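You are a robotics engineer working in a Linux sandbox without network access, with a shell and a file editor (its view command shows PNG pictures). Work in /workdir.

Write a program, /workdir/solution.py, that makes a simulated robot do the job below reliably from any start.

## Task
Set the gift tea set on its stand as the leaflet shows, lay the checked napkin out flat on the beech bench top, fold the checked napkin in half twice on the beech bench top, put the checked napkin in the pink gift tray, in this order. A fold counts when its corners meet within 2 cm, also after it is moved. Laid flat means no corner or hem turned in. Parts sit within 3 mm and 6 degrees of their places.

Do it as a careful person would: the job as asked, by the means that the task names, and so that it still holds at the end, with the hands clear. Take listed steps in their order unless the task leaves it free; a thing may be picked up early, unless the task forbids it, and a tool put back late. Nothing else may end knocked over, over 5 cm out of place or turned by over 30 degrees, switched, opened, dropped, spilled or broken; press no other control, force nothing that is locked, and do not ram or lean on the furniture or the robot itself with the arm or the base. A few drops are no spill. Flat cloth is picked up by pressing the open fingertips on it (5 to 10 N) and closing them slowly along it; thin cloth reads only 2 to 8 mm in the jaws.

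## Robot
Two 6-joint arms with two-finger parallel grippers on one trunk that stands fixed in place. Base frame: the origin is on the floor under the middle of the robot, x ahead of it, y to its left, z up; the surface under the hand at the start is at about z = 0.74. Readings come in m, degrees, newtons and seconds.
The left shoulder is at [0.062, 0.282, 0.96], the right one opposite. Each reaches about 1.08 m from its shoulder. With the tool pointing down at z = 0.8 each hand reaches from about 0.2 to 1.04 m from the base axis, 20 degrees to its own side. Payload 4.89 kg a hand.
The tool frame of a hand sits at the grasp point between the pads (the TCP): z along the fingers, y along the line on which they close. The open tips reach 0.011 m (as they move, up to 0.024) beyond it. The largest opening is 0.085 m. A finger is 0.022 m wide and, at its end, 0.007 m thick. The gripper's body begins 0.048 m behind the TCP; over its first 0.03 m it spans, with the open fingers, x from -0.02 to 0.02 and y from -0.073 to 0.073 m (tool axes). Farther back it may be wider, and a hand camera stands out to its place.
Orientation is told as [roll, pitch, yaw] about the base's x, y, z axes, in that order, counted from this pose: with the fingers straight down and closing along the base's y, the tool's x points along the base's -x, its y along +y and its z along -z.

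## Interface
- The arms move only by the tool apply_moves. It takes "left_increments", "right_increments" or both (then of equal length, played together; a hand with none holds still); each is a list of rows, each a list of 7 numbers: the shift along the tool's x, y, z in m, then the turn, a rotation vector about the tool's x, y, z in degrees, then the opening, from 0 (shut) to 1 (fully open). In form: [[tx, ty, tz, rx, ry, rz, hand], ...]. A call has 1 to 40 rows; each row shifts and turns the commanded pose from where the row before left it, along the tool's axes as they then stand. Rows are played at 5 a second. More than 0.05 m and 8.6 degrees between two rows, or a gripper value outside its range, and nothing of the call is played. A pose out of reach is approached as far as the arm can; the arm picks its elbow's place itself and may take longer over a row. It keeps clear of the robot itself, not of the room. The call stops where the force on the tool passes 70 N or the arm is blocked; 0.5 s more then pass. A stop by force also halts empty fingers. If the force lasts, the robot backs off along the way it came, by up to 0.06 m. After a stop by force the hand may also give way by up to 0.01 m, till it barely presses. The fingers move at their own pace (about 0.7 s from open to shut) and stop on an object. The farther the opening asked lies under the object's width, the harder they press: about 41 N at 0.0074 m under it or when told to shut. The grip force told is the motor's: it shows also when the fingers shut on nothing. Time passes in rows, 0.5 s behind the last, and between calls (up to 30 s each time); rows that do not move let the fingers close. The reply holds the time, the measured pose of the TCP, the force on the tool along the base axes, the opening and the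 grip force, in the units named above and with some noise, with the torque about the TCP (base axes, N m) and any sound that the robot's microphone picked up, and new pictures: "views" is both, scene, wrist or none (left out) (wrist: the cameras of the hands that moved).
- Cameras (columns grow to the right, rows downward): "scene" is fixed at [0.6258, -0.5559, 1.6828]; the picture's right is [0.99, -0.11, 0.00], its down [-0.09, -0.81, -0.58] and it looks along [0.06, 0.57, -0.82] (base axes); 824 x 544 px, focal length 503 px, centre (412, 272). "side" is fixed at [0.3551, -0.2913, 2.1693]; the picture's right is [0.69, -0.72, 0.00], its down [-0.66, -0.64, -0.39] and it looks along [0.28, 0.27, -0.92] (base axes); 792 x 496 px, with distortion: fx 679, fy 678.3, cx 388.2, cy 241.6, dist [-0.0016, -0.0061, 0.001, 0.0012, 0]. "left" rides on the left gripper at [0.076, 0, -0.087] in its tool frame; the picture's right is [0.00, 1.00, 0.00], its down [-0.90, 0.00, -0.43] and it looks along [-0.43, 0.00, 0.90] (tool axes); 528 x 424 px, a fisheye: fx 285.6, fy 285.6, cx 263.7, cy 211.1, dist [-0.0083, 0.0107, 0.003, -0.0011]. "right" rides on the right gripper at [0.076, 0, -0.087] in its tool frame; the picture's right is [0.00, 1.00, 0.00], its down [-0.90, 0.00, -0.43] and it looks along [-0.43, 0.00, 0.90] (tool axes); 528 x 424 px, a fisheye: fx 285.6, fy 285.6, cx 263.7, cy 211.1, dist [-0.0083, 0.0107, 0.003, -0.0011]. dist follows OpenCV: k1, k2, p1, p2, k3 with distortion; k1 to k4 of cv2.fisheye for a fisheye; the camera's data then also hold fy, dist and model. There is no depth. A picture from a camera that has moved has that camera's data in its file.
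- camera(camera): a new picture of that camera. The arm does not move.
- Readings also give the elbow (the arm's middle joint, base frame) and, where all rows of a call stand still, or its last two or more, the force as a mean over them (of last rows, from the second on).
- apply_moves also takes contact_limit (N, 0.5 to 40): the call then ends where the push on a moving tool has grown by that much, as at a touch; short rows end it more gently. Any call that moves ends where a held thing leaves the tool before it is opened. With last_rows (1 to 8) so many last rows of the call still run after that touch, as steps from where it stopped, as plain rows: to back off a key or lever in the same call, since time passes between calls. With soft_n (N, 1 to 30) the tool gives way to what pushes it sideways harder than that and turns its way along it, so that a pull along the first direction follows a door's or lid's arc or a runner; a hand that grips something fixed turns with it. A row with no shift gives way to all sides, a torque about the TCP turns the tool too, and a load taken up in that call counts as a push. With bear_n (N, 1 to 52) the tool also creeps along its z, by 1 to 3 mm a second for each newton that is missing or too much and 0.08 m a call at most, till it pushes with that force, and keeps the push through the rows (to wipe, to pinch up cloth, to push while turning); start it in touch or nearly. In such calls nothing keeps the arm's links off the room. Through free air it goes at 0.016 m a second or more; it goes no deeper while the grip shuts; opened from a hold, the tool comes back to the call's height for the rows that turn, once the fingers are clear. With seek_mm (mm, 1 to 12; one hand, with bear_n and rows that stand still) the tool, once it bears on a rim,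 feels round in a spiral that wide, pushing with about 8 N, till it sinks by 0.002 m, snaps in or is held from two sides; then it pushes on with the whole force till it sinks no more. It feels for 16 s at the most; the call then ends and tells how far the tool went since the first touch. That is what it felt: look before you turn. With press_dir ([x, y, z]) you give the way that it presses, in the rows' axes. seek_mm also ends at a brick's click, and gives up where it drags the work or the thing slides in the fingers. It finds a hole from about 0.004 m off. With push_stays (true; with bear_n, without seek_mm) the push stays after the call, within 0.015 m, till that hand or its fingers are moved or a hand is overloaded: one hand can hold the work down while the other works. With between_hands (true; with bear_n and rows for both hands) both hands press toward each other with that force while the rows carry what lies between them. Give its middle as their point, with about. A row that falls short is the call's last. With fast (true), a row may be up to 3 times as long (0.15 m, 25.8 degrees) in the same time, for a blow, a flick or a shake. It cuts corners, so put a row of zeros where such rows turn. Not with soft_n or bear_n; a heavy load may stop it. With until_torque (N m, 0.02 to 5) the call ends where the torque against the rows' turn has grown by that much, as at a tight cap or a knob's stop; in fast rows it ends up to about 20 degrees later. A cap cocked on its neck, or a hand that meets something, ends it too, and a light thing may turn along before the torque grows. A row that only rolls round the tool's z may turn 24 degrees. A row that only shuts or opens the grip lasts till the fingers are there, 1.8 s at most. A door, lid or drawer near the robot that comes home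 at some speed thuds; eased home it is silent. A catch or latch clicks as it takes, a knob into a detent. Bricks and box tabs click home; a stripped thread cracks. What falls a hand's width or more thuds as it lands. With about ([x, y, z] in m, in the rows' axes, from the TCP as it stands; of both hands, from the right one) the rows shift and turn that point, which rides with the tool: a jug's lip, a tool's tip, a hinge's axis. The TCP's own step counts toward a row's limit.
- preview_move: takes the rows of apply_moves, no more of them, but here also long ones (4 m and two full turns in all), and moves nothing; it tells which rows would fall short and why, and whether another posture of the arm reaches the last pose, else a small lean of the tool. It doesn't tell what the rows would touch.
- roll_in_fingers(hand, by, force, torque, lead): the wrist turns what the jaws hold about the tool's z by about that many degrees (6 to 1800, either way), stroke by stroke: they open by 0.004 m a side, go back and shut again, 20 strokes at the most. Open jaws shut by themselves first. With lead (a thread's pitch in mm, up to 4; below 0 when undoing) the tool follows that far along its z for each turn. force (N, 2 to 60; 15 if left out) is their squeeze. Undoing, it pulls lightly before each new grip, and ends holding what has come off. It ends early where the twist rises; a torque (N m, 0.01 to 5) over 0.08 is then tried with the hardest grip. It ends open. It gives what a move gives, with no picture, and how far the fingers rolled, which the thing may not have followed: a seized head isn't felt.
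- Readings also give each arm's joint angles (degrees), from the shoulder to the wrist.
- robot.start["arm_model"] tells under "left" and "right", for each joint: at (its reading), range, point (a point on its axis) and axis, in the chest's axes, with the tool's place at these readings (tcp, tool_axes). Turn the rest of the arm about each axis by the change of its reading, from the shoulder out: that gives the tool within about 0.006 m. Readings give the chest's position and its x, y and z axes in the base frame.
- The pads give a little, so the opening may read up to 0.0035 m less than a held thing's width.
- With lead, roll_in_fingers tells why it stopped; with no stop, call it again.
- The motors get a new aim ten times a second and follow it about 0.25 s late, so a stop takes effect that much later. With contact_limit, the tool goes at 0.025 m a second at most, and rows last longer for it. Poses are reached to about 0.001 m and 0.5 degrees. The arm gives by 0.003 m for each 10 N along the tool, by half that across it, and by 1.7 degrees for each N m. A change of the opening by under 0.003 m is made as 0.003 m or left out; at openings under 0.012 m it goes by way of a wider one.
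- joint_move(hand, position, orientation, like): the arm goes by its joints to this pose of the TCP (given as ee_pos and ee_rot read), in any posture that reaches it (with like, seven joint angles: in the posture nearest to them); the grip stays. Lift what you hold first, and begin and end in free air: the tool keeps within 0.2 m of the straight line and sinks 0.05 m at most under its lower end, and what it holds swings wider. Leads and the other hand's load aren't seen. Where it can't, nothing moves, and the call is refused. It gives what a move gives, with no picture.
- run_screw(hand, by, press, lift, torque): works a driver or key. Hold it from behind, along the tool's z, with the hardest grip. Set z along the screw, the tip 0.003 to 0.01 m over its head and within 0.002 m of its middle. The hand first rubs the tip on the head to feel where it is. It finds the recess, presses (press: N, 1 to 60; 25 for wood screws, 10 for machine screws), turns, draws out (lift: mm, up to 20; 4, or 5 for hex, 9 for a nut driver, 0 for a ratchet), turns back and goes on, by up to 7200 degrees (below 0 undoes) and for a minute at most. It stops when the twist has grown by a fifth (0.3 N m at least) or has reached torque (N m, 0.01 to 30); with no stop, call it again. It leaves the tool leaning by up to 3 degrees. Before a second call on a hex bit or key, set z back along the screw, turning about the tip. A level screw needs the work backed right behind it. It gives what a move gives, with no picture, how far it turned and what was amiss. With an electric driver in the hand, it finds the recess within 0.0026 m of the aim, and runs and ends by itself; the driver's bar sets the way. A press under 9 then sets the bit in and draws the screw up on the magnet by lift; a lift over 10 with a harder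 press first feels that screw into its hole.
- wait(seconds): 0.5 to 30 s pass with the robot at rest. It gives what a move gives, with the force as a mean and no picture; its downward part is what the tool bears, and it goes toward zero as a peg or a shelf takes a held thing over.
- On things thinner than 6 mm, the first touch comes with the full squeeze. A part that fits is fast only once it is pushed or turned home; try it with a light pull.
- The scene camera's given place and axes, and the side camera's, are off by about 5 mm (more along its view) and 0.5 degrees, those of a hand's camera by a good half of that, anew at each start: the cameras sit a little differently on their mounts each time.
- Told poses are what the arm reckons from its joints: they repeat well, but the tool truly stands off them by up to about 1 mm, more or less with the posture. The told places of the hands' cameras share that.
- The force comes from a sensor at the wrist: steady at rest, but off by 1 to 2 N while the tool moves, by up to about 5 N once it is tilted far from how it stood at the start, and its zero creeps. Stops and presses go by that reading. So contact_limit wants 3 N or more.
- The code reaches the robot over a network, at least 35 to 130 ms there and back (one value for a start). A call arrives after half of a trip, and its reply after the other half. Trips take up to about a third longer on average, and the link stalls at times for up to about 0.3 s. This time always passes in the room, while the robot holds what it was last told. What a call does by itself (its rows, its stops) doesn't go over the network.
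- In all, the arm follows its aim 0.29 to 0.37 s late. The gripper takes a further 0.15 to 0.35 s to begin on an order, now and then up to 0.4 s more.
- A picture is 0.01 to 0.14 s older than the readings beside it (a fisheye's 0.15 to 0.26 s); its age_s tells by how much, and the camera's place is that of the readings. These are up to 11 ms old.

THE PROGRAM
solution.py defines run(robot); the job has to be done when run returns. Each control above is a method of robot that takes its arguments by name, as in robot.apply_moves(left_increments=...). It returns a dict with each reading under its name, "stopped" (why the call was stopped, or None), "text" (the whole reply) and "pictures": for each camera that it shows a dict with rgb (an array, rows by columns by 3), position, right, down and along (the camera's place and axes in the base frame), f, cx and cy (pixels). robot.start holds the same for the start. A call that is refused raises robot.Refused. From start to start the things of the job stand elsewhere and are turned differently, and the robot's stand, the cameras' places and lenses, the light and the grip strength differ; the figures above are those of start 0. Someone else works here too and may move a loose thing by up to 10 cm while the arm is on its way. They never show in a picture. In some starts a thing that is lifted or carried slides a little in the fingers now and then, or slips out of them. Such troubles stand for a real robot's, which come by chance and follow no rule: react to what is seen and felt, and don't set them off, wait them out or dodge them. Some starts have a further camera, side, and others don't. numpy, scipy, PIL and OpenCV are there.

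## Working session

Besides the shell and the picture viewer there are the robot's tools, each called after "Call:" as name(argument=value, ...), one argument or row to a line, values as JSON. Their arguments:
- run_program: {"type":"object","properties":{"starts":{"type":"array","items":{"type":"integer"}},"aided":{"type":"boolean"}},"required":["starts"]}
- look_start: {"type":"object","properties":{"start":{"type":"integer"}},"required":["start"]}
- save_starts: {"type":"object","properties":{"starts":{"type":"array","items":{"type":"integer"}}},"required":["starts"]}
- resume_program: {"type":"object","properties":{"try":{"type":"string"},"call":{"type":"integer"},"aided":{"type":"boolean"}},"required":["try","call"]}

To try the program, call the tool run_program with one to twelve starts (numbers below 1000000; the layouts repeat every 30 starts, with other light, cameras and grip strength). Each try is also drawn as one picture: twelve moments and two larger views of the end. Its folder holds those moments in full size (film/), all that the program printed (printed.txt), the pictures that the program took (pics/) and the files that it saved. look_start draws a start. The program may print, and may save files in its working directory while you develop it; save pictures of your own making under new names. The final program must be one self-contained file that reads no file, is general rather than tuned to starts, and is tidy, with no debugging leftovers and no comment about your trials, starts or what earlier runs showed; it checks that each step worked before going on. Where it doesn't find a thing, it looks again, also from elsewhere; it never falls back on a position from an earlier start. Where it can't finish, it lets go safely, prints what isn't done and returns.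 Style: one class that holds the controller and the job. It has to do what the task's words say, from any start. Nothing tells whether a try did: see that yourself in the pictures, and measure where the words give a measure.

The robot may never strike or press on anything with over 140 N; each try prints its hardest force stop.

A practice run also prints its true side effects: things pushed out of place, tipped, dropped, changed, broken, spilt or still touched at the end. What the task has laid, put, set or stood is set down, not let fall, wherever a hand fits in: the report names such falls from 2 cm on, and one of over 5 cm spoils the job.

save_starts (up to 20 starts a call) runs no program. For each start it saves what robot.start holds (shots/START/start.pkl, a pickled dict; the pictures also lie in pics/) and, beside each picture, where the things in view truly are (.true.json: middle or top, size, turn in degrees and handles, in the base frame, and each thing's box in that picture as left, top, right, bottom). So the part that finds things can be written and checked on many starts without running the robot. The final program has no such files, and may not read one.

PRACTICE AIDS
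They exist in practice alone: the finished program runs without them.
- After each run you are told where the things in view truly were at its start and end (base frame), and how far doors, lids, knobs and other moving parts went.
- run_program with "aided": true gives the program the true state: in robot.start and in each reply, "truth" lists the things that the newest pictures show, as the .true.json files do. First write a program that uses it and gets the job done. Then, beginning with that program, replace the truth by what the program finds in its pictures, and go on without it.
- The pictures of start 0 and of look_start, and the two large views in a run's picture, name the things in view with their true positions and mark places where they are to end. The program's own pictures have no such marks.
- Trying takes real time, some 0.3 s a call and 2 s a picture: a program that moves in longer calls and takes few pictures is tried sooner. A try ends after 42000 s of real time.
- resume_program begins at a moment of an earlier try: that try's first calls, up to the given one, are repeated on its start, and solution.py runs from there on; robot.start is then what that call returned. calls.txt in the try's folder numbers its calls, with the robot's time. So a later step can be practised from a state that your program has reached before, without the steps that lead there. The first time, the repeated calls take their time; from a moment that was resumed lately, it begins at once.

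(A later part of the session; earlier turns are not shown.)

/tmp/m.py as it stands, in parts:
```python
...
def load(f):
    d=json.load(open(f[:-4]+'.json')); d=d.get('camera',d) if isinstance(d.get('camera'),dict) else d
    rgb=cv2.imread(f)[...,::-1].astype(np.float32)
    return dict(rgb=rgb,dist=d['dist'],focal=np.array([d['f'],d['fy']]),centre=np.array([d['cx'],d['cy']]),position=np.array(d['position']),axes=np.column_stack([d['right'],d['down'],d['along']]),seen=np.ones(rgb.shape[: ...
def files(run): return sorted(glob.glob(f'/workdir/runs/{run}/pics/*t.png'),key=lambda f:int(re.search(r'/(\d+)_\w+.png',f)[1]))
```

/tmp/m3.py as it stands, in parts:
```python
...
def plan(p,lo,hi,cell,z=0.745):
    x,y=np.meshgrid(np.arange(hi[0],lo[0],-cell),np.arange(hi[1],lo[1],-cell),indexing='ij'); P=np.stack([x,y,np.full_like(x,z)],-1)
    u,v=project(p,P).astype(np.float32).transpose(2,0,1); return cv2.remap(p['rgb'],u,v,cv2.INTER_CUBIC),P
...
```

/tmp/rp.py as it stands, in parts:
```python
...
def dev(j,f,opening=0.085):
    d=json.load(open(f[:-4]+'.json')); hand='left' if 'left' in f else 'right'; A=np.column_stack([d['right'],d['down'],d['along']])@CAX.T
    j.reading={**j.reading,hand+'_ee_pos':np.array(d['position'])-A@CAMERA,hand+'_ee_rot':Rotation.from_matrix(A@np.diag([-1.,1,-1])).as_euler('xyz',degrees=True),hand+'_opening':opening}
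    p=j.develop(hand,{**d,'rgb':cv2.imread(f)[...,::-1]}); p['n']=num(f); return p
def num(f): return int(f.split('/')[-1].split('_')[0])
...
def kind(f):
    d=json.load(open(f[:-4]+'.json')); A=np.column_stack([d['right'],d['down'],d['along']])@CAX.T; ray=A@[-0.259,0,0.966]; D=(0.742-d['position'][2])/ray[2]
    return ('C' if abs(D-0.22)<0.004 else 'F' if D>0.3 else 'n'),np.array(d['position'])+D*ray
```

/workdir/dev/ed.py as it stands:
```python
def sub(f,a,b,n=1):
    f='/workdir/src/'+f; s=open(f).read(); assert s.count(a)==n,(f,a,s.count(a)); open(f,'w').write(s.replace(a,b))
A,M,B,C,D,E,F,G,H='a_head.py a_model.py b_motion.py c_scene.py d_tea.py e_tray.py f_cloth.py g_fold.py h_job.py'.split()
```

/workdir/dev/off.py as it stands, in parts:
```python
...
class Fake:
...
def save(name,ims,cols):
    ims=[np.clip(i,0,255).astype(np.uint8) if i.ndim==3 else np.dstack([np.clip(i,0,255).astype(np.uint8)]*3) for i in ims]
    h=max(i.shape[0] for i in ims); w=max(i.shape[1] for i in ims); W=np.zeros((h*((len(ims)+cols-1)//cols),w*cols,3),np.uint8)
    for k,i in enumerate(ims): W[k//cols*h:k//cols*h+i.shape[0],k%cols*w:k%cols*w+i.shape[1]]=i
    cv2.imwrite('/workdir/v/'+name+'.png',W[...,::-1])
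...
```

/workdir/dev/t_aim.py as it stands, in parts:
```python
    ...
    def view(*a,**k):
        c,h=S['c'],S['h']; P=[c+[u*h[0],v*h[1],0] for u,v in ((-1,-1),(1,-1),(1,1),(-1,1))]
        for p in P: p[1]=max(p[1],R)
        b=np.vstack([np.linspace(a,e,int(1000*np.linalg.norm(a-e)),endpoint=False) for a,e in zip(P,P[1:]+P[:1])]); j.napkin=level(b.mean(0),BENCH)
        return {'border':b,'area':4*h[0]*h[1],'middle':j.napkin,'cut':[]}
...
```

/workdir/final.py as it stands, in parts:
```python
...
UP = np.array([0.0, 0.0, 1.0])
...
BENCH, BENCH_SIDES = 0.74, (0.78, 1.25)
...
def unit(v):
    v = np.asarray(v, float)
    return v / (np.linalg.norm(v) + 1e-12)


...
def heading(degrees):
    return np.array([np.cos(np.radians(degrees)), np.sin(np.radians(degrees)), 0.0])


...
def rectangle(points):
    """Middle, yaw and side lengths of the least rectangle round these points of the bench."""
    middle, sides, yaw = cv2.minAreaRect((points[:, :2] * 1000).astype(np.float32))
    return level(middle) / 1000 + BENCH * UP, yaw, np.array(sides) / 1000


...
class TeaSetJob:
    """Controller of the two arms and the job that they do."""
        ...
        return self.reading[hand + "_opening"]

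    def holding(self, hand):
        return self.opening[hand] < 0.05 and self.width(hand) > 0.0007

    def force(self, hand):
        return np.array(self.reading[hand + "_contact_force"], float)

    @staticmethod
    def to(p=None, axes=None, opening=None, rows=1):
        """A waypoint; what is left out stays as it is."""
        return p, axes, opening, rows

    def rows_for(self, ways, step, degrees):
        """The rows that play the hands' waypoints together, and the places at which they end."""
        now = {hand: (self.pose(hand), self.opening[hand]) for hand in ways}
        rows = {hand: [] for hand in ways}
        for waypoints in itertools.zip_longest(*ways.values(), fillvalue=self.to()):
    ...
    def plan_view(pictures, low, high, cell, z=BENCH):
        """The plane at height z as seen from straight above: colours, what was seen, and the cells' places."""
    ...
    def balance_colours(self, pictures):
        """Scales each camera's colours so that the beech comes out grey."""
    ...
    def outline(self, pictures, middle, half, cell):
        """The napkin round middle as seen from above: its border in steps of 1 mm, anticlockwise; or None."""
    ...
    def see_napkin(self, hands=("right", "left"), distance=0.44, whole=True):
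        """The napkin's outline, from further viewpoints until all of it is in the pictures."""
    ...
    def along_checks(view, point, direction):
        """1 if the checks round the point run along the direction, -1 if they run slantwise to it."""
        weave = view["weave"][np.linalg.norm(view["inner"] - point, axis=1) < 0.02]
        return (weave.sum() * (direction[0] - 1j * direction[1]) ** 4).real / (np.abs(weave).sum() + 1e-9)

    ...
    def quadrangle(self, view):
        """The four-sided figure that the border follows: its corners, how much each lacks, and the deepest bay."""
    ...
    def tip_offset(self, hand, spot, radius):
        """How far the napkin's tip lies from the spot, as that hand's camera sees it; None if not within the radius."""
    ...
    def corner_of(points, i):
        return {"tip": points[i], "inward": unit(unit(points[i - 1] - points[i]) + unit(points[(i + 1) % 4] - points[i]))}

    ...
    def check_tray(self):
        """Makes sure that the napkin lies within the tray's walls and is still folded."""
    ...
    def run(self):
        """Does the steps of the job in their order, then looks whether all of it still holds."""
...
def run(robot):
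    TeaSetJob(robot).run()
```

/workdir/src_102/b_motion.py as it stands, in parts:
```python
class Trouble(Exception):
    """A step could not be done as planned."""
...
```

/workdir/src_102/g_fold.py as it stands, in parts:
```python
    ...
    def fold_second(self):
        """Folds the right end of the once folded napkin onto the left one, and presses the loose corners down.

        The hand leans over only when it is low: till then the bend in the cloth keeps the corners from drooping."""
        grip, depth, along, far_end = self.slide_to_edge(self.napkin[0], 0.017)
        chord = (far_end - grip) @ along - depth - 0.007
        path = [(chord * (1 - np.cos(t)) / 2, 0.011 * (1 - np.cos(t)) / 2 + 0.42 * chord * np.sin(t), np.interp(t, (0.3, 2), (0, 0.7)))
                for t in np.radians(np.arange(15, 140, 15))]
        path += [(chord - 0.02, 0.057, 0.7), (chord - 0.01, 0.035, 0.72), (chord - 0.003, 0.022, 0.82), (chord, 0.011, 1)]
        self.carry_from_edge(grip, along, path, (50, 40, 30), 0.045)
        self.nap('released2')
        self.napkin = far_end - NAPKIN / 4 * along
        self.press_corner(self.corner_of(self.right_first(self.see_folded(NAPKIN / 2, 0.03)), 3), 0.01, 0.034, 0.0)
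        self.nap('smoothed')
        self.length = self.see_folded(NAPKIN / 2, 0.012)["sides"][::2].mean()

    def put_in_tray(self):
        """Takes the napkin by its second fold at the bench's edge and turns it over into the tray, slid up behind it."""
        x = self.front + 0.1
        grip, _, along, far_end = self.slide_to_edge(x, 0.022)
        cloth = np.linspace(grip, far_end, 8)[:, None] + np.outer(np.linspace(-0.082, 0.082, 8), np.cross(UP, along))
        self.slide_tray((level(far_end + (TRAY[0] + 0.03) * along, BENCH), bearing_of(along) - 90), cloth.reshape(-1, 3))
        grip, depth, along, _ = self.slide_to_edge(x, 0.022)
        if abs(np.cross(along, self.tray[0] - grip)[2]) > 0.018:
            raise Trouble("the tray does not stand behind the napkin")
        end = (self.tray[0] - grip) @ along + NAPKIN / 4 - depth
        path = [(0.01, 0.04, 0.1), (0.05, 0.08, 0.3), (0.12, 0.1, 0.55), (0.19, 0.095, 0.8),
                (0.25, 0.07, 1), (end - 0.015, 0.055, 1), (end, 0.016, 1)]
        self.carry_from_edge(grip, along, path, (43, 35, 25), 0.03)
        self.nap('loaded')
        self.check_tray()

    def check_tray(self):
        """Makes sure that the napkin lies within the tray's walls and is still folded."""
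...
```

```bash
cd /workdir && cat /tmp/r3.py; echo ------; cat /tmp/r4.py; echo -----; cat /tmp/r2.py; echo ----; cat /tmp/e.py; ls -t /tmp/bash_jobs.*/ | head -12 | while read d; do echo "#### $d"; head -c 1800 /tmp/bash_jobs.*/$d/stdout; done | tail -n +100 | head -150
```

```text
exec(open('/tmp/rp.py').read())
ims=[]
def tile(s,f,side):
    p=load(f); cc=corner(p,side)+[.025,-side*.025,0]; im=np.clip(plan(p,cc-0.05,cc+0.05,0.0005)[0],0,255).astype(np.uint8)[:200,:200].copy(); cv2.putText(im,f'{s} {num(f)} {side}',(2,12),0,.45,(255,0,0),1); ims.append(im)
for s in (193,194,201,203,196,195,197,198,200,202):
    F=[f for f in files(f'102_start{s}') if num(f)>0]; K=[kind(f) for f in F]; T=''.join(k[0] for k in K); m=list(re.finditer('nnnnF+CC',T))[-1]; a=m.start()+2; e=m.end()
    print(s,len(re.findall('nnnnF',T)),T[m.start():]); g=T.rfind('CCFFF',e,len(T)-12)+2
    for side in (-1,1):
        fc=min(range(e-2,e),key=lambda i:-side*K[i][1][1])
        for f in (F[a+2],F[fc],F[e] if side<0 else F[g-1]): tile(s,f,side)
    tile(s,F[g],1); tile(s,F[g+1],1); tile(s,F[-9],-1); tile(s,F[-7],-1)
save('a',ims,10)
ims=[]
for s in (192,199):
  for f in files(f'102_start{s}'):
    d=json.load(open(f[:-4]+'.json'))
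    if num(f)>330 and d['position'][2]>1.06:
        im,_=plan(load(f),(0.28,-0.45),(0.88,0.15),0.0036); im=np.clip(im,0,255).astype(np.uint8).copy(); cv2.putText(im,f'{s} {num(f)}',(2,12),0,.45,(255,0,0),1); ims.append(im)
print(len(ims)); save('b',ims,12)
------
exec(open('/tmp/rp.py').read())
from multiprocessing import Pool
def quick(run):
    F=[f for f in files(run) if num(f)>0]; j=TeaSetJob(Fake(dict(st))); P=[dev(j,f) for f in F[:4]]; j.balance_colours(P); j.front,j.right_edge=0.3,-0.7
    return j,F,P
def slant(view,q):
    d=unit(q['points'][1]-q['points'][0]); out=[]
    for c in q['points'][np.argsort(q['points'][:,0])[:2]]:
        near=view['inner'][np.linalg.norm(view['inner']-c,axis=1)<0.085]; sub={'inner':near,'weave':view['weave'][np.linalg.norm(view['inner']-c,axis=1)<0.085]}
        v=np.array([TeaSetJob.along_checks(sub,p,d) for p in near[::25]]); out.append((round(float(v.min()),2),int((v<0.2).sum())))
    return out
def one(run):
    j,F,_=quick(run); K=[kind(f) for f in F]; T=''.join(k[0] for k in K); m=list(re.finditer('nnnnF+CC',T))[-1]; e=m.end(); g=T.rfind('CCFFF',e,len(T)-12)+2; o=[run]
    for i in (e,g+1):
        v=j.outline([dev(j,F[i])],K[i][1],0.25,0.00125); o.append(slant(v,j.quadrangle(v)))
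    return o
def two(a):
    run,ns=a; j,F,P=quick(run); j.calibrate([p for p in P if p['hand']=='right']); j.calibrate([p for p in P if p['hand']=='left']); o=[]; ims=[]
    for grp in ns:
        fs=[f for f in F if grp[0]<=num(f)<=grp[-1]]; c=np.mean([kind(f)[1] for f in fs],0); q=j.quadrangle(j.outline([dev(j,f) for f in fs],c,0.25,0.001)); k=np.argmax((q['points']+np.roll(q['points'],-1,0))[:,0])
        o.append((run,grp,np.round(np.roll(q['sides'],-k)*1000,1),np.round(np.roll(q['lack'],-k)*1000)))
        for f in fs: c=kind(f)[1]; ims.append(plan(load(f),c-0.12,c+0.12,0.0006)[0][:400,:400])
    return o,ims
with Pool(2) as pool:
    I=[]
    for o,ims in pool.map(two,[('102_start192',[(876,),(880,886)]),('102_start199',[(590,),(611,618)])]): [print(*x) for x in o]; I+=ims
    save('a',I,3)
    for o in pool.map(one,[f'102_start{s}' for s in range(193,204) if s!=199]+[f'101_start{s}' for s in range(180,192) if s!=182]): print(*o)
-----
exec(open('/tmp/rp.py').read())
import ast
R=[]
def vec(t): return np.array([float(x) for x in re.findall(r'-?[\d.]+(?:e-?\d+)?',t)])
for f in sorted(glob.glob('runs/100_*/log.txt')+glob.glob('runs/08*/log.txt')+glob.glob('runs/07[3-9]*/log.txt')):
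    seqs=[];cur=None
    for l in open(f):
        m=re.search(r'NAP (\w+) (\[\[.*?\]\])',l)
        if m:
            if m[1]=='flat': cur={'off':{},'poff':{},'wid':None}; seqs.append(cur)
            if cur is not None and m[1]!='close': cur[m[1]]=np.array(ast.literal_eval(m[2]),float)
        elif cur is not None and ' offset ' in l and 'aim' not in cur:
            h=l.split()[3]; cur['off' if 'pinched' in cur else 'poff'][h]=vec(l.split(h)[1])[:3]*1000
        elif cur is not None and ' aimed ' in l: cur['aimed']=l.split()[-1]
    for s in seqs:
        if 'settled' not in s or 'aim' not in s: continue
        up=np.argsort(-s['aim'][:,2])[:2]; up=up[np.argsort(s['aim'][up,1])]
        lo=[[j for j in ((i+1)%4,(i-1)%4) if j not in up][0] for i in up]
        back=unit((s['flat'][up]-s['flat'][lo]).sum(0)*[1,1,0]); left=np.cross(UP,back)
        k='stretched' if 'stretched' in s else 'settled'; d=s[k][lo]-s[k][up]
        o=[s['off'].get(h,np.full(3,np.nan)) for h in ('right','left')]
        dr=s['aim'][lo]-s['flat'][lo]; dp=s['pinched'][lo]-s['flat'][lo]
        R.append((f[5:17].strip('/lo'),s.get('aimed','?')[0],[o[0]@back,o[1]@back,o[0]@left,o[1]@left],list(d@back),list(d@left),[*(dr@back),*(dr@left)],[*(dp@back),*(dp@left)]))
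fin={180:(23,-2),181:(1,-5),183:(8,-6),184:(19,0),185:(4,20),186:(25,-3),187:(17,3),188:(21,10),189:(0,3),190:(3,2),191:(3,2)}
for s in fin:
    j,F=setup(f'101_start{s}'); K=[kind(f) for f in F]; T=''.join(k[0] for k in K); m=list(re.finditer('nnnnF+CC',T))[-1]; a=m.start()+2
    flat=T[:m.start()].rfind('CCC'); P=[dev(j,f) for f in F[flat-1:flat+3]]; mid=np.mean([k[1] for k in K[flat-1:flat+3]],0); pts=j.quadrangle(j.outline(P,mid,0.25,0.0008))['points']
    c=sorted((np.roll(pts,-e,0) for e in range(4)),key=lambda c:(c[3]-c[0])[0])[0]; back=unit(c[0]-c[3]); left=np.cross(UP,back); o=[]
    for h,i in (('right',3),('left',2)):
        t=j.corner_of(c,i); t['tip']=t['tip']+0.008*t['inward']+0.003*back; p=dev(j,[f for f in F[a:a+2] if h in f][0],0.002); j.shoot=lambda h:p
        v=j.tip_offset(h,t,0.028); o.append(np.full(3,np.nan) if v is None else v*1000)
    R.append((f'101_start{s}','?',[o[0]@back,o[1]@back,o[0]@left,o[1]@left],list(fin[s]),[0,0],[0]*4,[0]*4))
pickle.dump(R,open('/tmp/R.pkl','wb'))
for n,t,o,x,y,dr,dp in R: print(n,t,np.round(o),'a %.0f dy %.0f'%((o[0]-o[1])/2,(o[2]+o[3])/2),'| x',np.round(x),'s %.0f m %.0f'%((x[0]-x[1])/2,np.mean(x)),'y',np.round(y),'drift',np.round(dr),'pinch',np.round(dp))
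----
exec(open('dev/ed.py').read())
s=open('src/'+G).read(); a=s.index('    def aim_fold'); b=s.index('    def see_folded')
s=s[:a]+'''    def aim_fold(self, targets, stations):
        """These last stations of the first fold, shifted toward where the corners below lie by now.

        A lower half that has turned shows that the upper one hangs off to a side; the hands go the other way by as much."""
        left, right = (self.tip_offset(hand, targets[hand], 0.028) for hand in SIDE)
        left, right = (np.zeros(3) if offset is None else offset for offset in (left, right))
        back, across = unit(targets["left"]["inward"] + targets["right"]["inward"]), unit(targets["left"]["tip"] - targets["right"]["tip"])
        skew = (right - left) @ back / 2
        shift = (0.001 + abs(skew) / 2) * back - (0.0025 + skew + (left + right) @ across / 2) * across
        self.nap('aim')
        for shares in sorted(itertools.product((1, 0.7, 0.4, 0), repeat=2), key=sum, reverse=True):
            offsets = dict(zip(SIDE, (shares[0] * (left + shift), shares[1] * (right + shift))))
            aimed = [{hand: (p + offsets[hand], axes) for hand, (p, axes) in station.items()} for station in stations]
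            if self.carriable(aimed + self.release(aimed[-1])):
                self.log('aimed',shares)
                return aimed
        return stations

'''+s[b:]
open('src/'+G,'w').write(s)
sub(G,'''        shape = self.see_folded((NAPKIN, NAPKIN / 2), 0.025)
        for i in (2, 3):
            self.uncurl(shape, i, layers=2)
''','''        for i in (2, 3):
            self.uncurl(self.see_folded((NAPKIN, NAPKIN / 2), 0.025), i, layers=2)
''')
sub(F,'''            for i in np.flatnonzero(curled | humped):
''','''            for i in sorted(np.flatnonzero(curled | humped), key=lambda i: curled[i] + shape["lack"][i]):
''')
sub(A,'TIME_LIMIT = 5000','TIME_LIMIT = 2200')
```

```bash
cd /workdir && cat > /tmp/r5.py <<'E'
exec(open('/tmp/rp.py').read())
from multiprocessing import Pool
def slant(view,q):
    d=unit(q['points'][1]-q['points'][0]); out=[]
    for c in q['points'][np.argsort(q['points'][:,0])[:2]]:
        k=np.linalg.norm(view['inner']-c,axis=1)<0.085; sub={'inner':view['inner'][k],'weave':view['weave'][k]}
        out.append(round(float(min(TeaSetJob.along_checks(sub,p,d) for p in sub['inner'][::25])),2))
    out.append(round(float(min(TeaSetJob.along_checks(view,p,d) for p in view['inner'][::25])),2))
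    return out
def one(run):
    F=[f for f in files(run) if num(f)>0]; j=TeaSetJob(Fake(dict(st))); P=[dev(j,f) for f in F[:4]]; j.balance_colours(P); j.front,j.right_edge=0.3,-0.7
    K=[kind(f) for f in F]; T=''.join(k[0] for k in K); M=list(re.finditer('nnnnF+CC',T)); m=M[0 if run[-3:] in('192','199') else -1]; a=m.start()+2; e=m.end(); out=[run]
    if run[:3]=='102':
        flat=T[:m.start()].rfind('CCC'); P=[dev(j,f) for f in F[flat-1:flat+3]]; mid=np.mean([k[1] for k in K[flat-1:flat+3]],0); pts=j.quadrangle(j.outline(P,mid,0.25,0.001))['points']
        c=sorted((np.roll(pts,-e,0) for e in range(4)),key=lambda c:(c[3]-c[0])[0])[0]; back=unit(c[0]-c[3]); left=np.cross(UP,back); o=[]
        for h,i in (('right',3),('left',2)):
            t=j.corner_of(c,i); t['tip']=t['tip']+0.008*t['inward']+0.003*back; p=dev(j,[f for f in F[a:a+2] if h in f][0],0.002); j.shoot=lambda h:p
            v=j.tip_offset(h,t,0.028); o.append(np.full(3,np.nan) if v is None else v*1000)
        out.append(np.round([o[0]@back,o[1]@back,o[0]@left,o[1]@left]))
    if run[-3:] not in('192','199'):
      g=T.rfind('CCFFF',e,len(T)-12)+2
      for i in (g+1,len(F)-9,len(F)-7):
        try: v=j.outline([dev(j,F[i])],K[i][1],0.25,0.00125); out.append(slant(v,j.quadrangle(v)))
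        except Exception as x: out.append('x')
    return out
with Pool(2) as pool:
    for o in pool.map(one,[f'102_start{s}' for s in range(192,204)]+[f'101_start{s}' for s in range(180,192) if s!=182]): print(*o)
E
OMP_NUM_THREADS=1 timeout 70 python3 /tmp/r5.py
```

```text
102_start192 [-8.  6. -3.  5.]
102_start193 [-12.  14.   5.   5.] [-0.22, -0.17, -0.06] [0.05, 0.32, 0.05] [0.03, 0.27, 0.03]
102_start194 [ 1.  6. -6. -3.] [0.25, 0.25, 0.18] [0.24, 0.22, 0.26] [0.25, 0.23, 0.25]
102_start195 [ 3. -3. -2. -0.] [0.27, 0.23, 0.24] [0.29, 0.29, 0.27] [0.28, 0.25, 0.23]
102_start196 [-1. -0. -1. -1.] [0.15, 0.29, 0.14] [0.22, 0.24, 0.24] [0.25, 0.22, 0.23]
102_start197 [ 13.  -6. -11. -14.] [0.14, 0.23, 0.15] [0.26, 0.26, 0.19] [0.26, 0.25, 0.13]
102_start198 [ 8. -4.  0. -3.] [0.22, 0.2, 0.22] [0.26, 0.21, 0.26] [0.24, 0.24, 0.24]
102_start199 [11. nan  4. nan]
102_start200 [-8.  8. -2.  3.] [0.25, 0.22, 0.23] [0.24, 0.22, 0.24] [0.21, 0.19, 0.2]
102_start201 [ -5. -11.   3.  -2.] [0.21, 0.23, 0.23] [0.3, 0.31, 0.3] [0.3, 0.28, 0.24]
102_start202 [ -1. -10.   6.   6.] [0.27, 0.22, 0.2] [0.28, 0.24, 0.28] [0.29, 0.25, 0.23]
102_start203 [  5. -11.  -1.  -3.] [0.23, 0.26, 0.19] [0.19, 0.23, 0.2] [0.25, 0.19, 0.23]
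101_start180 [0.08, 0.18, 0.18] [0.14, -0.01, 0.0] [0.13, -0.11, -0.05]
101_start181 [-0.21, 0.22, -0.21] [0.21, 0.25, 0.21] [0.21, 0.26, 0.21]
101_start183 [0.27, 0.28, 0.26] [0.27, 0.28, 0.28] [0.26, 0.28, 0.25]
101_start184 [0.23, 0.22, 0.24] [0.19, 0.14, 0.14] [0.16, 0.13, 0.12]
101_start185 [0.09, 0.21, 0.12] [0.26, 0.21, 0.24] [0.22, 0.23, 0.24]
101_start186 [0.18, 0.14, 0.14] [0.19, 0.27, 0.19] [0.05, 0.22, 0.05]
101_start187 [0.3, 0.26, 0.15] [0.25, 0.19, 0.22] [0.24, 0.18, 0.23]
101_start188 [0.16, 0.3, 0.16] [0.26, 0.23, 0.19] [0.26, 0.18, 0.18]
101_start189 [0.31, -0.01, -0.01] [0.27, 0.29, 0.28] [0.28, 0.27, 0.24]
101_start190 [0.26, 0.23, 0.1] [0.29, 0.25, 0.27] [0.27, 0.23, 0.24]
101_start191 [0.26, 0.25, 0.16] [0.24, 0.22, 0.24] [0.22, 0.24, 0.21]
```

```bash
cd /workdir && cat > /tmp/r6.py <<'E'
exec(open('/tmp/rp.py').read())
from multiprocessing import Pool
def one(run):
    F=[f for f in files(run) if num(f)>0]; j=TeaSetJob(Fake(dict(st))); P=[dev(j,f) for f in F[:4]]; j.balance_colours(P); j.front,j.right_edge=0.3,-0.7
    K=[kind(f) for f in F]; T=''.join(k[0] for k in K); M=list(re.finditer('nnnnF+CC',T)); m=M[0 if run[-3:] in('192','199') else -1]; a=m.start()+2; e=m.end(); out=[run]; ims=[]
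    flat=T[:m.start()].rfind('CCC'); P=[dev(j,f) for f in F[flat-1:flat+3]]; mid=np.mean([k[1] for k in K[flat-1:flat+3]],0); pts=j.quadrangle(j.outline(P,mid,0.25,0.001))['points']
    c=sorted((np.roll(pts,-e,0) for e in range(4)),key=lambda c:(c[3]-c[0])[0])[0]; back=unit(c[0]-c[3]); left=np.cross(UP,back); o=[]
    for h,i in (('right',3),('left',2)):
        t=j.corner_of(c,i); t['tip']=t['tip']+0.008*t['inward']+0.003*back; f=[f for f in F[a:a+2] if h in f][0]; p=dev(j,f,0.002); j.shoot=lambda h:p
        v=j.tip_offset(h,t,0.045); o.append(np.full(3,np.nan) if v is None else v*1000)
        im=np.clip(j.plan_view([p],t['tip']-0.07,t['tip']+0.07,0.0007,BENCH+0.002)[0],0,255).astype(np.uint8)[:200,:200].copy(); cv2.circle(im,(100,100),2,(0,255,0),-1)
        if v is not None: cv2.circle(im,(int(100+v[1]/0.0007),int(100+v[0]/0.0007)),3,(255,0,0),1)
        cv2.putText(im,run[-3:]+h,(2,12),0,.45,(255,0,0),1); ims.append(im)
    out.append(np.round([o[0]@back,o[1]@back,o[0]@left,o[1]@left]))
    return out,ims
with Pool(2) as pool:
    I=[]
    for o,ims in pool.map(one,[f'102_start{s}' for s in range(192,204)]): print(*o); I+=ims
save('a',I,6)
E
OMP_NUM_THREADS=1 timeout 70 python3 /tmp/r6.py
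```

```text
102_start192 [-8.  6. -3.  5.]
102_start193 [-12.  14.   5.   5.]
102_start194 [ 1.  6. -6. -3.]
102_start195 [ 3. -3. -2. -0.]
102_start196 [-1. -0. -1. -1.]
102_start197 [ 13.  -6. -11. -14.]
102_start198 [ 8. -4.  0. -3.]
102_start199 [ 11. -29.   4.   3.]
102_start200 [-8.  8. -2.  3.]
102_start201 [ -5. -11.   3.  -2.]
102_start202 [ -1. -10.   6.   6.]
102_start203 [  5. -11.  -1.  -3.]
```

View /workdir/v/a.png

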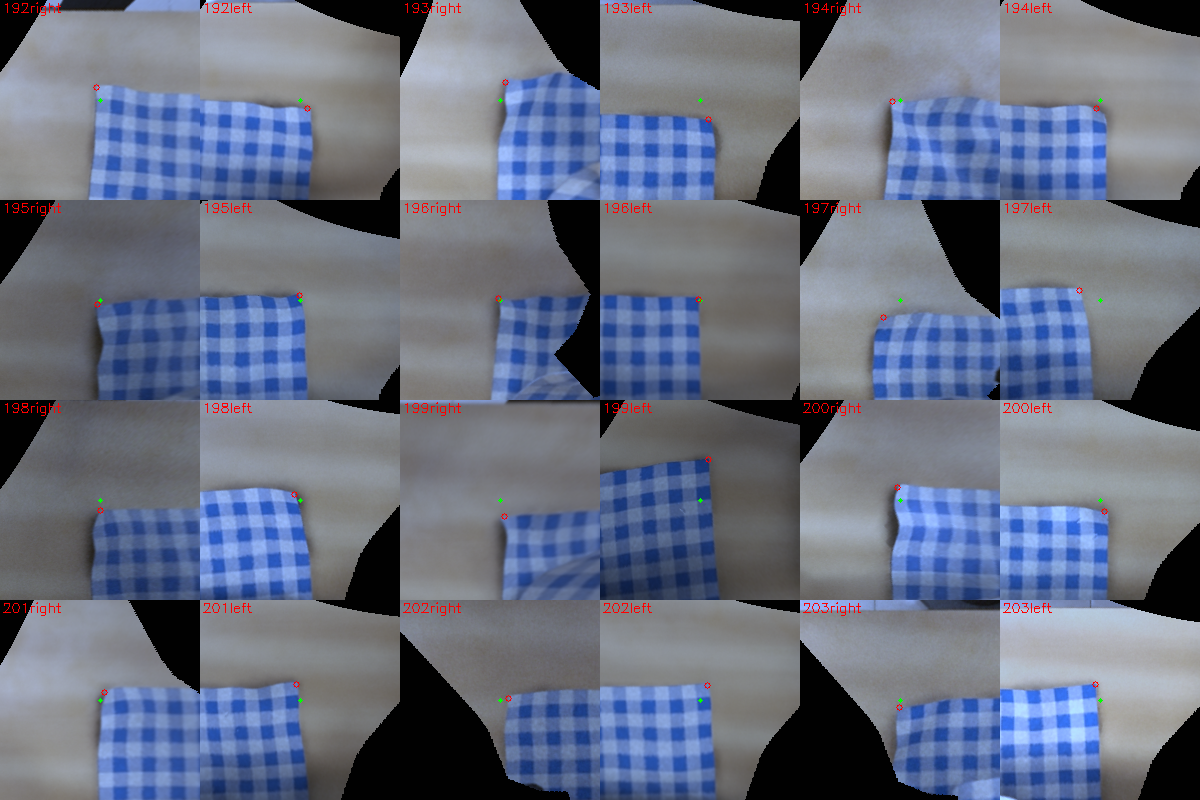

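```bash
cd /workdir && cat > /tmp/r7.py <<'E'
exec(open('/tmp/rp.py').read())
from multiprocessing import Pool
def ac(view,point,direction,r):
    weave = view["weave"][np.linalg.norm(view["inner"] - point, axis=1) < r]
    return (weave.sum() * (direction[0] - 1j * direction[1]) ** 4).real / (np.abs(weave).sum() + 1e-9)
def one(run):
    F=[f for f in files(run) if num(f)>0]; j=TeaSetJob(Fake(dict(st))); P=[dev(j,f) for f in F[:4]]; j.balance_colours(P); j.front,j.right_edge=0.3,-0.7
    K=[kind(f) for f in F]; T=''.join(k[0] for k in K); m=list(re.finditer('nnnnF+CC',T))[-1]; e=m.end(); out=[run]
    g=T.rfind('CCFFF',e,len(T)-12)+2
    for i in (g+1,g+2):
        v=j.outline([dev(j,F[i])],K[i][1],0.25,0.00125); q=j.quadrangle(v); d=unit(q['points'][1]-q['points'][0]); sub={k:v[k][::2] for k in('inner','weave')}
        out.append([round(float(min(ac(sub,p,d,r) for p in v['inner'][::25])),2) for r in (0.012,0.015,0.02)])
    c=v['middle']; im=np.clip(plan(load(F[g+1]),c-0.1,c+0.1,0.001)[0],0,255).astype(np.uint8)[:200,:200].copy(); cv2.putText(im,run[-3:],(2,12),0,.45,(255,0,0),1)
    return out,im
with Pool(2) as pool:
    R=pool.map(one,[f'102_start{s}' for s in range(193,204) if s!=199]+[f'101_start{s}' for s in range(180,192) if s!=182])
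for o,_ in R: print(*o)
save('a',[r[1] for r in R],7)
E
OMP_NUM_THREADS=1 timeout 70 python3 /tmp/r7.py
```

```text
102_start193 [-0.18, -0.13, -0.06] [-0.23, -0.17, -0.05]
102_start194 [-0.11, 0.05, 0.18] [0.12, 0.12, 0.17]
102_start195 [0.08, 0.08, 0.24] [-0.07, 0.02, 0.22]
102_start196 [-0.02, 0.15, 0.13] [-0.13, 0.02, 0.16]
102_start197 [-0.12, 0.08, 0.12] [-0.02, 0.1, 0.12]
102_start198 [-0.04, 0.05, 0.22] [0.02, 0.1, 0.18]
102_start200 [0.1, 0.14, 0.23] [0.06, 0.12, 0.16]
102_start201 [-0.11, 0.02, 0.23] [-0.14, -0.05, 0.16]
102_start202 [-0.0, 0.0, 0.2] [0.08, 0.08, 0.22]
102_start203 [0.14, 0.23, 0.16] [0.11, 0.25, 0.24]
101_start180 [0.09, 0.15, 0.18] [0.08, 0.14, 0.18]
101_start181 [-0.36, -0.34, -0.22] [-0.41, -0.33, -0.21]
101_start183 [0.18, 0.24, 0.27] [0.18, 0.19, 0.25]
101_start184 [0.1, 0.13, 0.23] [0.05, 0.11, 0.23]
101_start185 [-0.01, 0.04, 0.12] [0.04, 0.09, 0.14]
101_start186 [-0.09, 0.07, 0.13] [-0.05, 0.05, 0.12]
101_start187 [0.09, 0.06, 0.14] [-0.01, 0.05, 0.2]
101_start188 [-0.04, 0.06, 0.17] [0.04, 0.1, 0.2]
101_start189 [-0.22, -0.15, -0.03] [-0.21, -0.23, -0.02]
101_start190 [0.04, -0.02, 0.11] [0.03, -0.0, 0.18]
101_start191 [0.01, 0.1, 0.16] [-0.01, 0.12, 0.18]
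```

View /workdir/v/a.png

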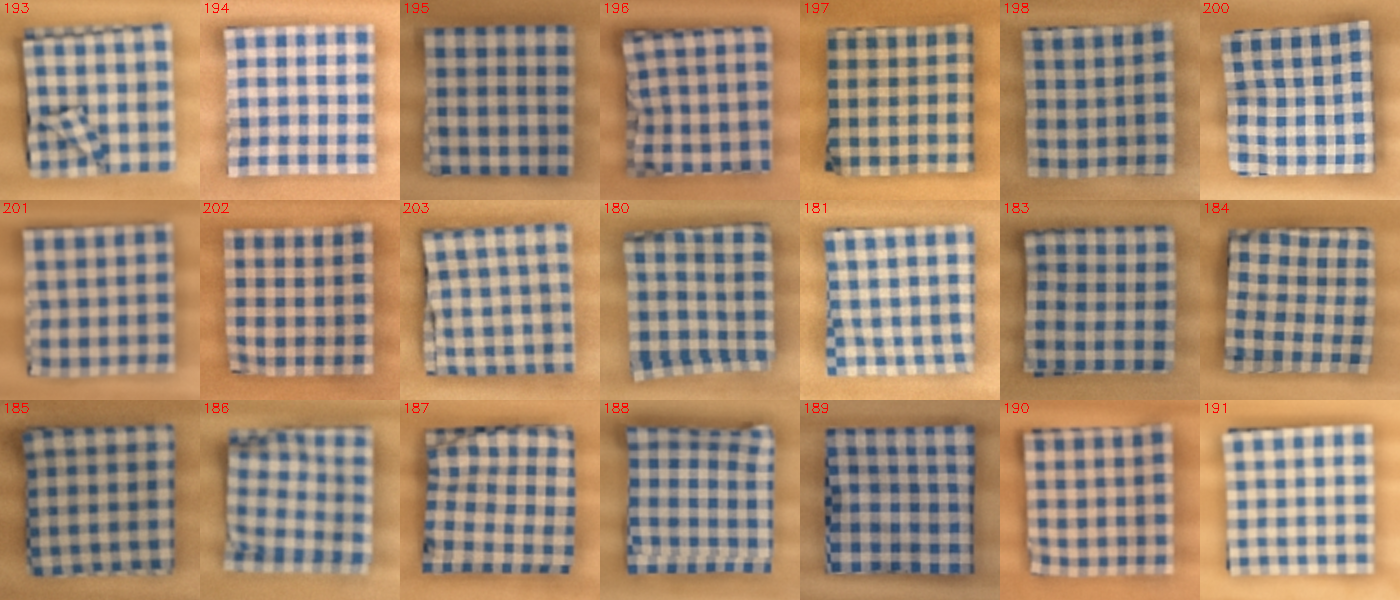

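```bash
cd /workdir && python3 - <<'E'
s=open('/tmp/r7.py').read()
s=s.replace("out.append([round(float(min(ac(sub,p,d,r) for p in v['inner'][::25])),2) for r in (0.012,0.015,0.02)])",
"pts=[p for p in v['inner'][::25] if np.linalg.norm(v['border']-p,axis=1).min()>0.025]; w=[ac(v,p,d,0.02) for p in pts]; out.append((round(float(min(w)),2),round(float(np.median(w)),2)))")
open('/tmp/r7.py','w').write(s)
E
OMP_NUM_THREADS=1 timeout 70 python3 /tmp/r7.py; grep -n "leniency\|self.spine\|peeling" src/b_motion.py
```

```text
102_start193 (-0.06, 0.37) (-0.06, 0.38)
102_start194 (0.28, 0.36) (0.18, 0.33)
102_start195 (0.3, 0.38) (0.32, 0.38)
102_start196 (0.33, 0.38) (0.34, 0.38)
102_start197 (0.29, 0.37) (0.3, 0.37)
102_start198 (0.29, 0.37) (0.29, 0.37)
102_start200 (0.27, 0.35) (0.27, 0.35)
102_start201 (0.33, 0.4) (0.31, 0.4)
102_start202 (0.29, 0.38) (0.28, 0.37)
102_start203 (0.3, 0.36) (0.26, 0.35)
101_start180 (0.27, 0.37) (0.29, 0.37)
101_start181 (0.15, 0.36) (0.09, 0.35)
101_start183 (0.31, 0.38) (0.33, 0.38)
101_start184 (0.28, 0.37) (0.32, 0.38)
101_start185 (0.3, 0.37) (0.3, 0.37)
101_start186 (0.32, 0.41) (0.31, 0.42)
101_start187 (0.26, 0.38) (0.27, 0.38)
101_start188 (0.24, 0.38) (0.31, 0.38)
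101_start189 (0.27, 0.37) (0.2, 0.36)
101_start190 (0.32, 0.38) (0.31, 0.38)
101_start191 (0.28, 0.36) (0.28, 0.36)
16:        self.lane = self.beyond = self.spine = self.length = None
17:        self.peeling, self.leniency = False, 0.0
```

```bash
cd /workdir && python3 - <<'E'
exec(open('dev/ed.py').read())
sub(G,'self.tip_offset(hand, targets[hand], 0.028)','self.tip_offset(hand, targets[hand], 0.04)')
sub(G,'skew = (right - left) @ back / 2\n','skew = np.clip((right - left) @ back / 2, -0.012, 0.012)\n')
sub(G,'shift = (0.001 + abs(skew) / 2) * back','shift = (abs(skew) / 2 - 0.002) * back')
sub(G,'''    @staticmethod
    def right_first(''','''    def check_corners(self):
        """Makes sure that no corner lies turned over on the folded napkin: its checks would run slantwise to the edges."""
        view = self.see_napkin()
        direction = heading(rectangle(view["border"])[1])
        inner = [point for point in view["inner"][::25] if np.linalg.norm(view["border"] - point, axis=1).min() > 0.025]
        if min(self.along_checks(view, point, direction) for point in inner) < 0.03:
            raise Trouble("a corner of the napkin has turned over")

    @staticmethod
    def right_first(''')
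sub(G,'''        self.nap('smoothed')
''','''        self.nap('smoothed')
        self.check_corners()
''')
sub(G,'''        self.nap('loaded')
        self.check_tray()
''','''        self.nap('loaded')
        self.check_tray()
        self.check_corners()
''')
sub(A,'TIME_LIMIT = 2200','TIME_LIMIT = 1600')
E
python3 dev/strip.py && cp final.py solution.py && cp final.py dev/final_103.py && cp -r src src_103 && diff dev/final_102.py solution.py; head -5 /tmp/rp.py
cat > /tmp/r8.py <<'E'
exec(open('/tmp/rp.py').read())
from multiprocessing import Pool
sys.path.insert(0,'/workdir'); import solution as S
def one(run):
    F=[f for f in files(run) if num(f)>0]; j=TeaSetJob(Fake(dict(st))); P=[dev(j,f) for f in F[:4]]; j.balance_colours(P); j.front,j.right_edge=0.3,-0.7
    K=[kind(f) for f in F]; T=''.join(k[0] for k in K); m=list(re.finditer('nnnnF+CC',T))[-1]; e=m.end(); out=[run]
    g=T.rfind('CCFFF',e,len(T)-12)+2
    for i in (g+1,len(F)-9,len(F)-7):
        v=j.outline([dev(j,F[i])],K[i][1],0.25,0.00125); j.see_napkin=lambda:v
        try: S.TeaSetJob.check_corners(j); out.append('ok')
        except S.Trouble as t: out.append('TURNED')
    return out
with Pool(2) as pool: print(pool.map(one,[f'102_start{s}' for s in range(193,204) if s!=199]+[f'101_start{s}' for s in range(180,192) if s!=182]))
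E
sed -i '1i import sys' /tmp/r8.py; OMP_NUM_THREADS=1 timeout 60 python3 /tmp/r8.py
```

```text
unused function __init__
unknown attributes set()
2037 lines, longest 139 over 140: 0 over 120: 98
42c42
< TIME_LIMIT = 2200
---
> TIME_LIMIT = 1600
1811c1811
<         left, right = (self.tip_offset(hand, targets[hand], 0.028) for hand in SIDE)
---
>         left, right = (self.tip_offset(hand, targets[hand], 0.04) for hand in SIDE)
1814,1815c1814,1815
<         skew = (right - left) @ back / 2
<         shift = (0.001 + abs(skew) / 2) * back - (0.0025 + skew + (left + right) @ across / 2) * across
---
>         skew = np.clip((right - left) @ back / 2, -0.012, 0.012)
>         shift = (abs(skew) / 2 - 0.002) * back - (0.0025 + skew + (left + right) @ across / 2) * across
1835a1836,1843
>     def check_corners(self):
>         """Makes sure that no corner lies turned over on the folded napkin: its checks would run slantwise to the edges."""
>         view = self.see_napkin()
>         direction = heading(rectangle(view["border"])[1])
>         inner = [point for point in view["inner"][::25] if np.linalg.norm(view["border"] - point, axis=1).min() > 0.025]
>         if min(self.along_checks(view, point, direction) for point in inner) < 0.03:
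>             raise RuntimeError("a corner of the napkin has turned over")
> 
1949a1958
>         self.check_corners()
1965a1975
>         self.check_corners()
exec(open('/tmp/m3.py').read().split('sets=')[0])
st=pickle.load(open('/workdir/shots/0/start.pkl','rb')); j0=TeaSetJob(Fake(st)); r0=st['pictures']['right']; CAX=j0.pose('right')[1].T@np.column_stack([r0['right'],r0['down'],r0['along']])
def dev(j,f,opening=0.085):
    d=json.load(open(f[:-4]+'.json')); hand='left' if 'left' in f else 'right'; A=np.column_stack([d['right'],d['down'],d['along']])@CAX.T
    j.reading={**j.reading,hand+'_ee_pos':np.array(d['position'])-A@CAMERA,hand+'_ee_rot':Rotation.from_matrix(A@np.diag([-1.,1,-1])).as_euler('xyz',degrees=True),hand+'_opening':opening}
multiprocessing.pool.RemoteTraceback: 
"""
Traceback (most recent call last):
  File "/tmp/r8.py", line 11, in one
    try: S.TeaSetJob.check_corners(j); out.append('ok')
         ~~~~~~~~~~~~~~~~~~~~~~~~~^^^
  File "/workdir/solution.py", line 1842, in check_corners
    raise RuntimeError("a corner of the napkin has turned over")
RuntimeError: a corner of the napkin has turned over

During handling of the above exception, another exception occurred:

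Traceback (most recent call last):
  File "/tmp/r8.py", line 12, in one
    except S.Trouble as t: out.append('TURNED')
           ^^^^^^^^^
AttributeError: module 'solution' has no attribute 'Trouble'
"""

The above exception was the direct cause of the following exception:

Traceback (most recent call last):
  File "/tmp/r8.py", line 14, in <module>
    with Pool(2) as pool: print(pool.map(one,[f'102_start{s}' for s in range(193,204) if s!=199]+[f'101_start{s}' for s in range(180,192) if s!=182]))
                                ~~~~~~~~^^^^^^^^^^^^^^^^^^^^^^^^^^^^^^^^^^^^^^^^^^^^^^^^^^^^^^^^^^^^^^^^^^^^^^^^^^^^^^^^^^^^^^^^^^^^^^^^^^^^^^^^^^^^^
AttributeError: module 'solution' has no attribute 'Trouble'
```

```bash
cd /workdir && sed -i 's/S.Trouble/RuntimeError/' /tmp/r8.py; OMP_NUM_THREADS=1 timeout 60 python3 /tmp/r8.py
```

```text
[['102_start193', 'TURNED', 'ok', 'ok'], ['102_start194', 'ok', 'ok', 'ok'], ['102_start195', 'ok', 'ok', 'ok'], ['102_start196', 'ok', 'ok', 'ok'], ['102_start197', 'ok', 'ok', 'ok'], ['102_start198', 'ok', 'ok', 'ok'], ['102_start200', 'ok', 'ok', 'ok'], ['102_start201', 'ok', 'ok', 'ok'], ['102_start202', 'ok', 'ok', 'ok'], ['102_start203', 'ok', 'ok', 'ok'], ['101_start180', 'ok', 'ok', 'ok'], ['101_start181', 'ok', 'ok', 'ok'], ['101_start183', 'ok', 'ok', 'ok'], ['101_start184', 'ok', 'ok', 'ok'], ['101_start185', 'ok', 'ok', 'ok'], ['101_start186', 'ok', 'ok', 'ok'], ['101_start187', 'ok', 'ok', 'ok'], ['101_start188', 'ok', 'ok', 'ok'], ['101_start189', 'ok', 'ok', 'ok'], ['101_start190', 'ok', 'ok', 'ok'], ['101_start191', 'ok', 'ok', 'ok']]
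```

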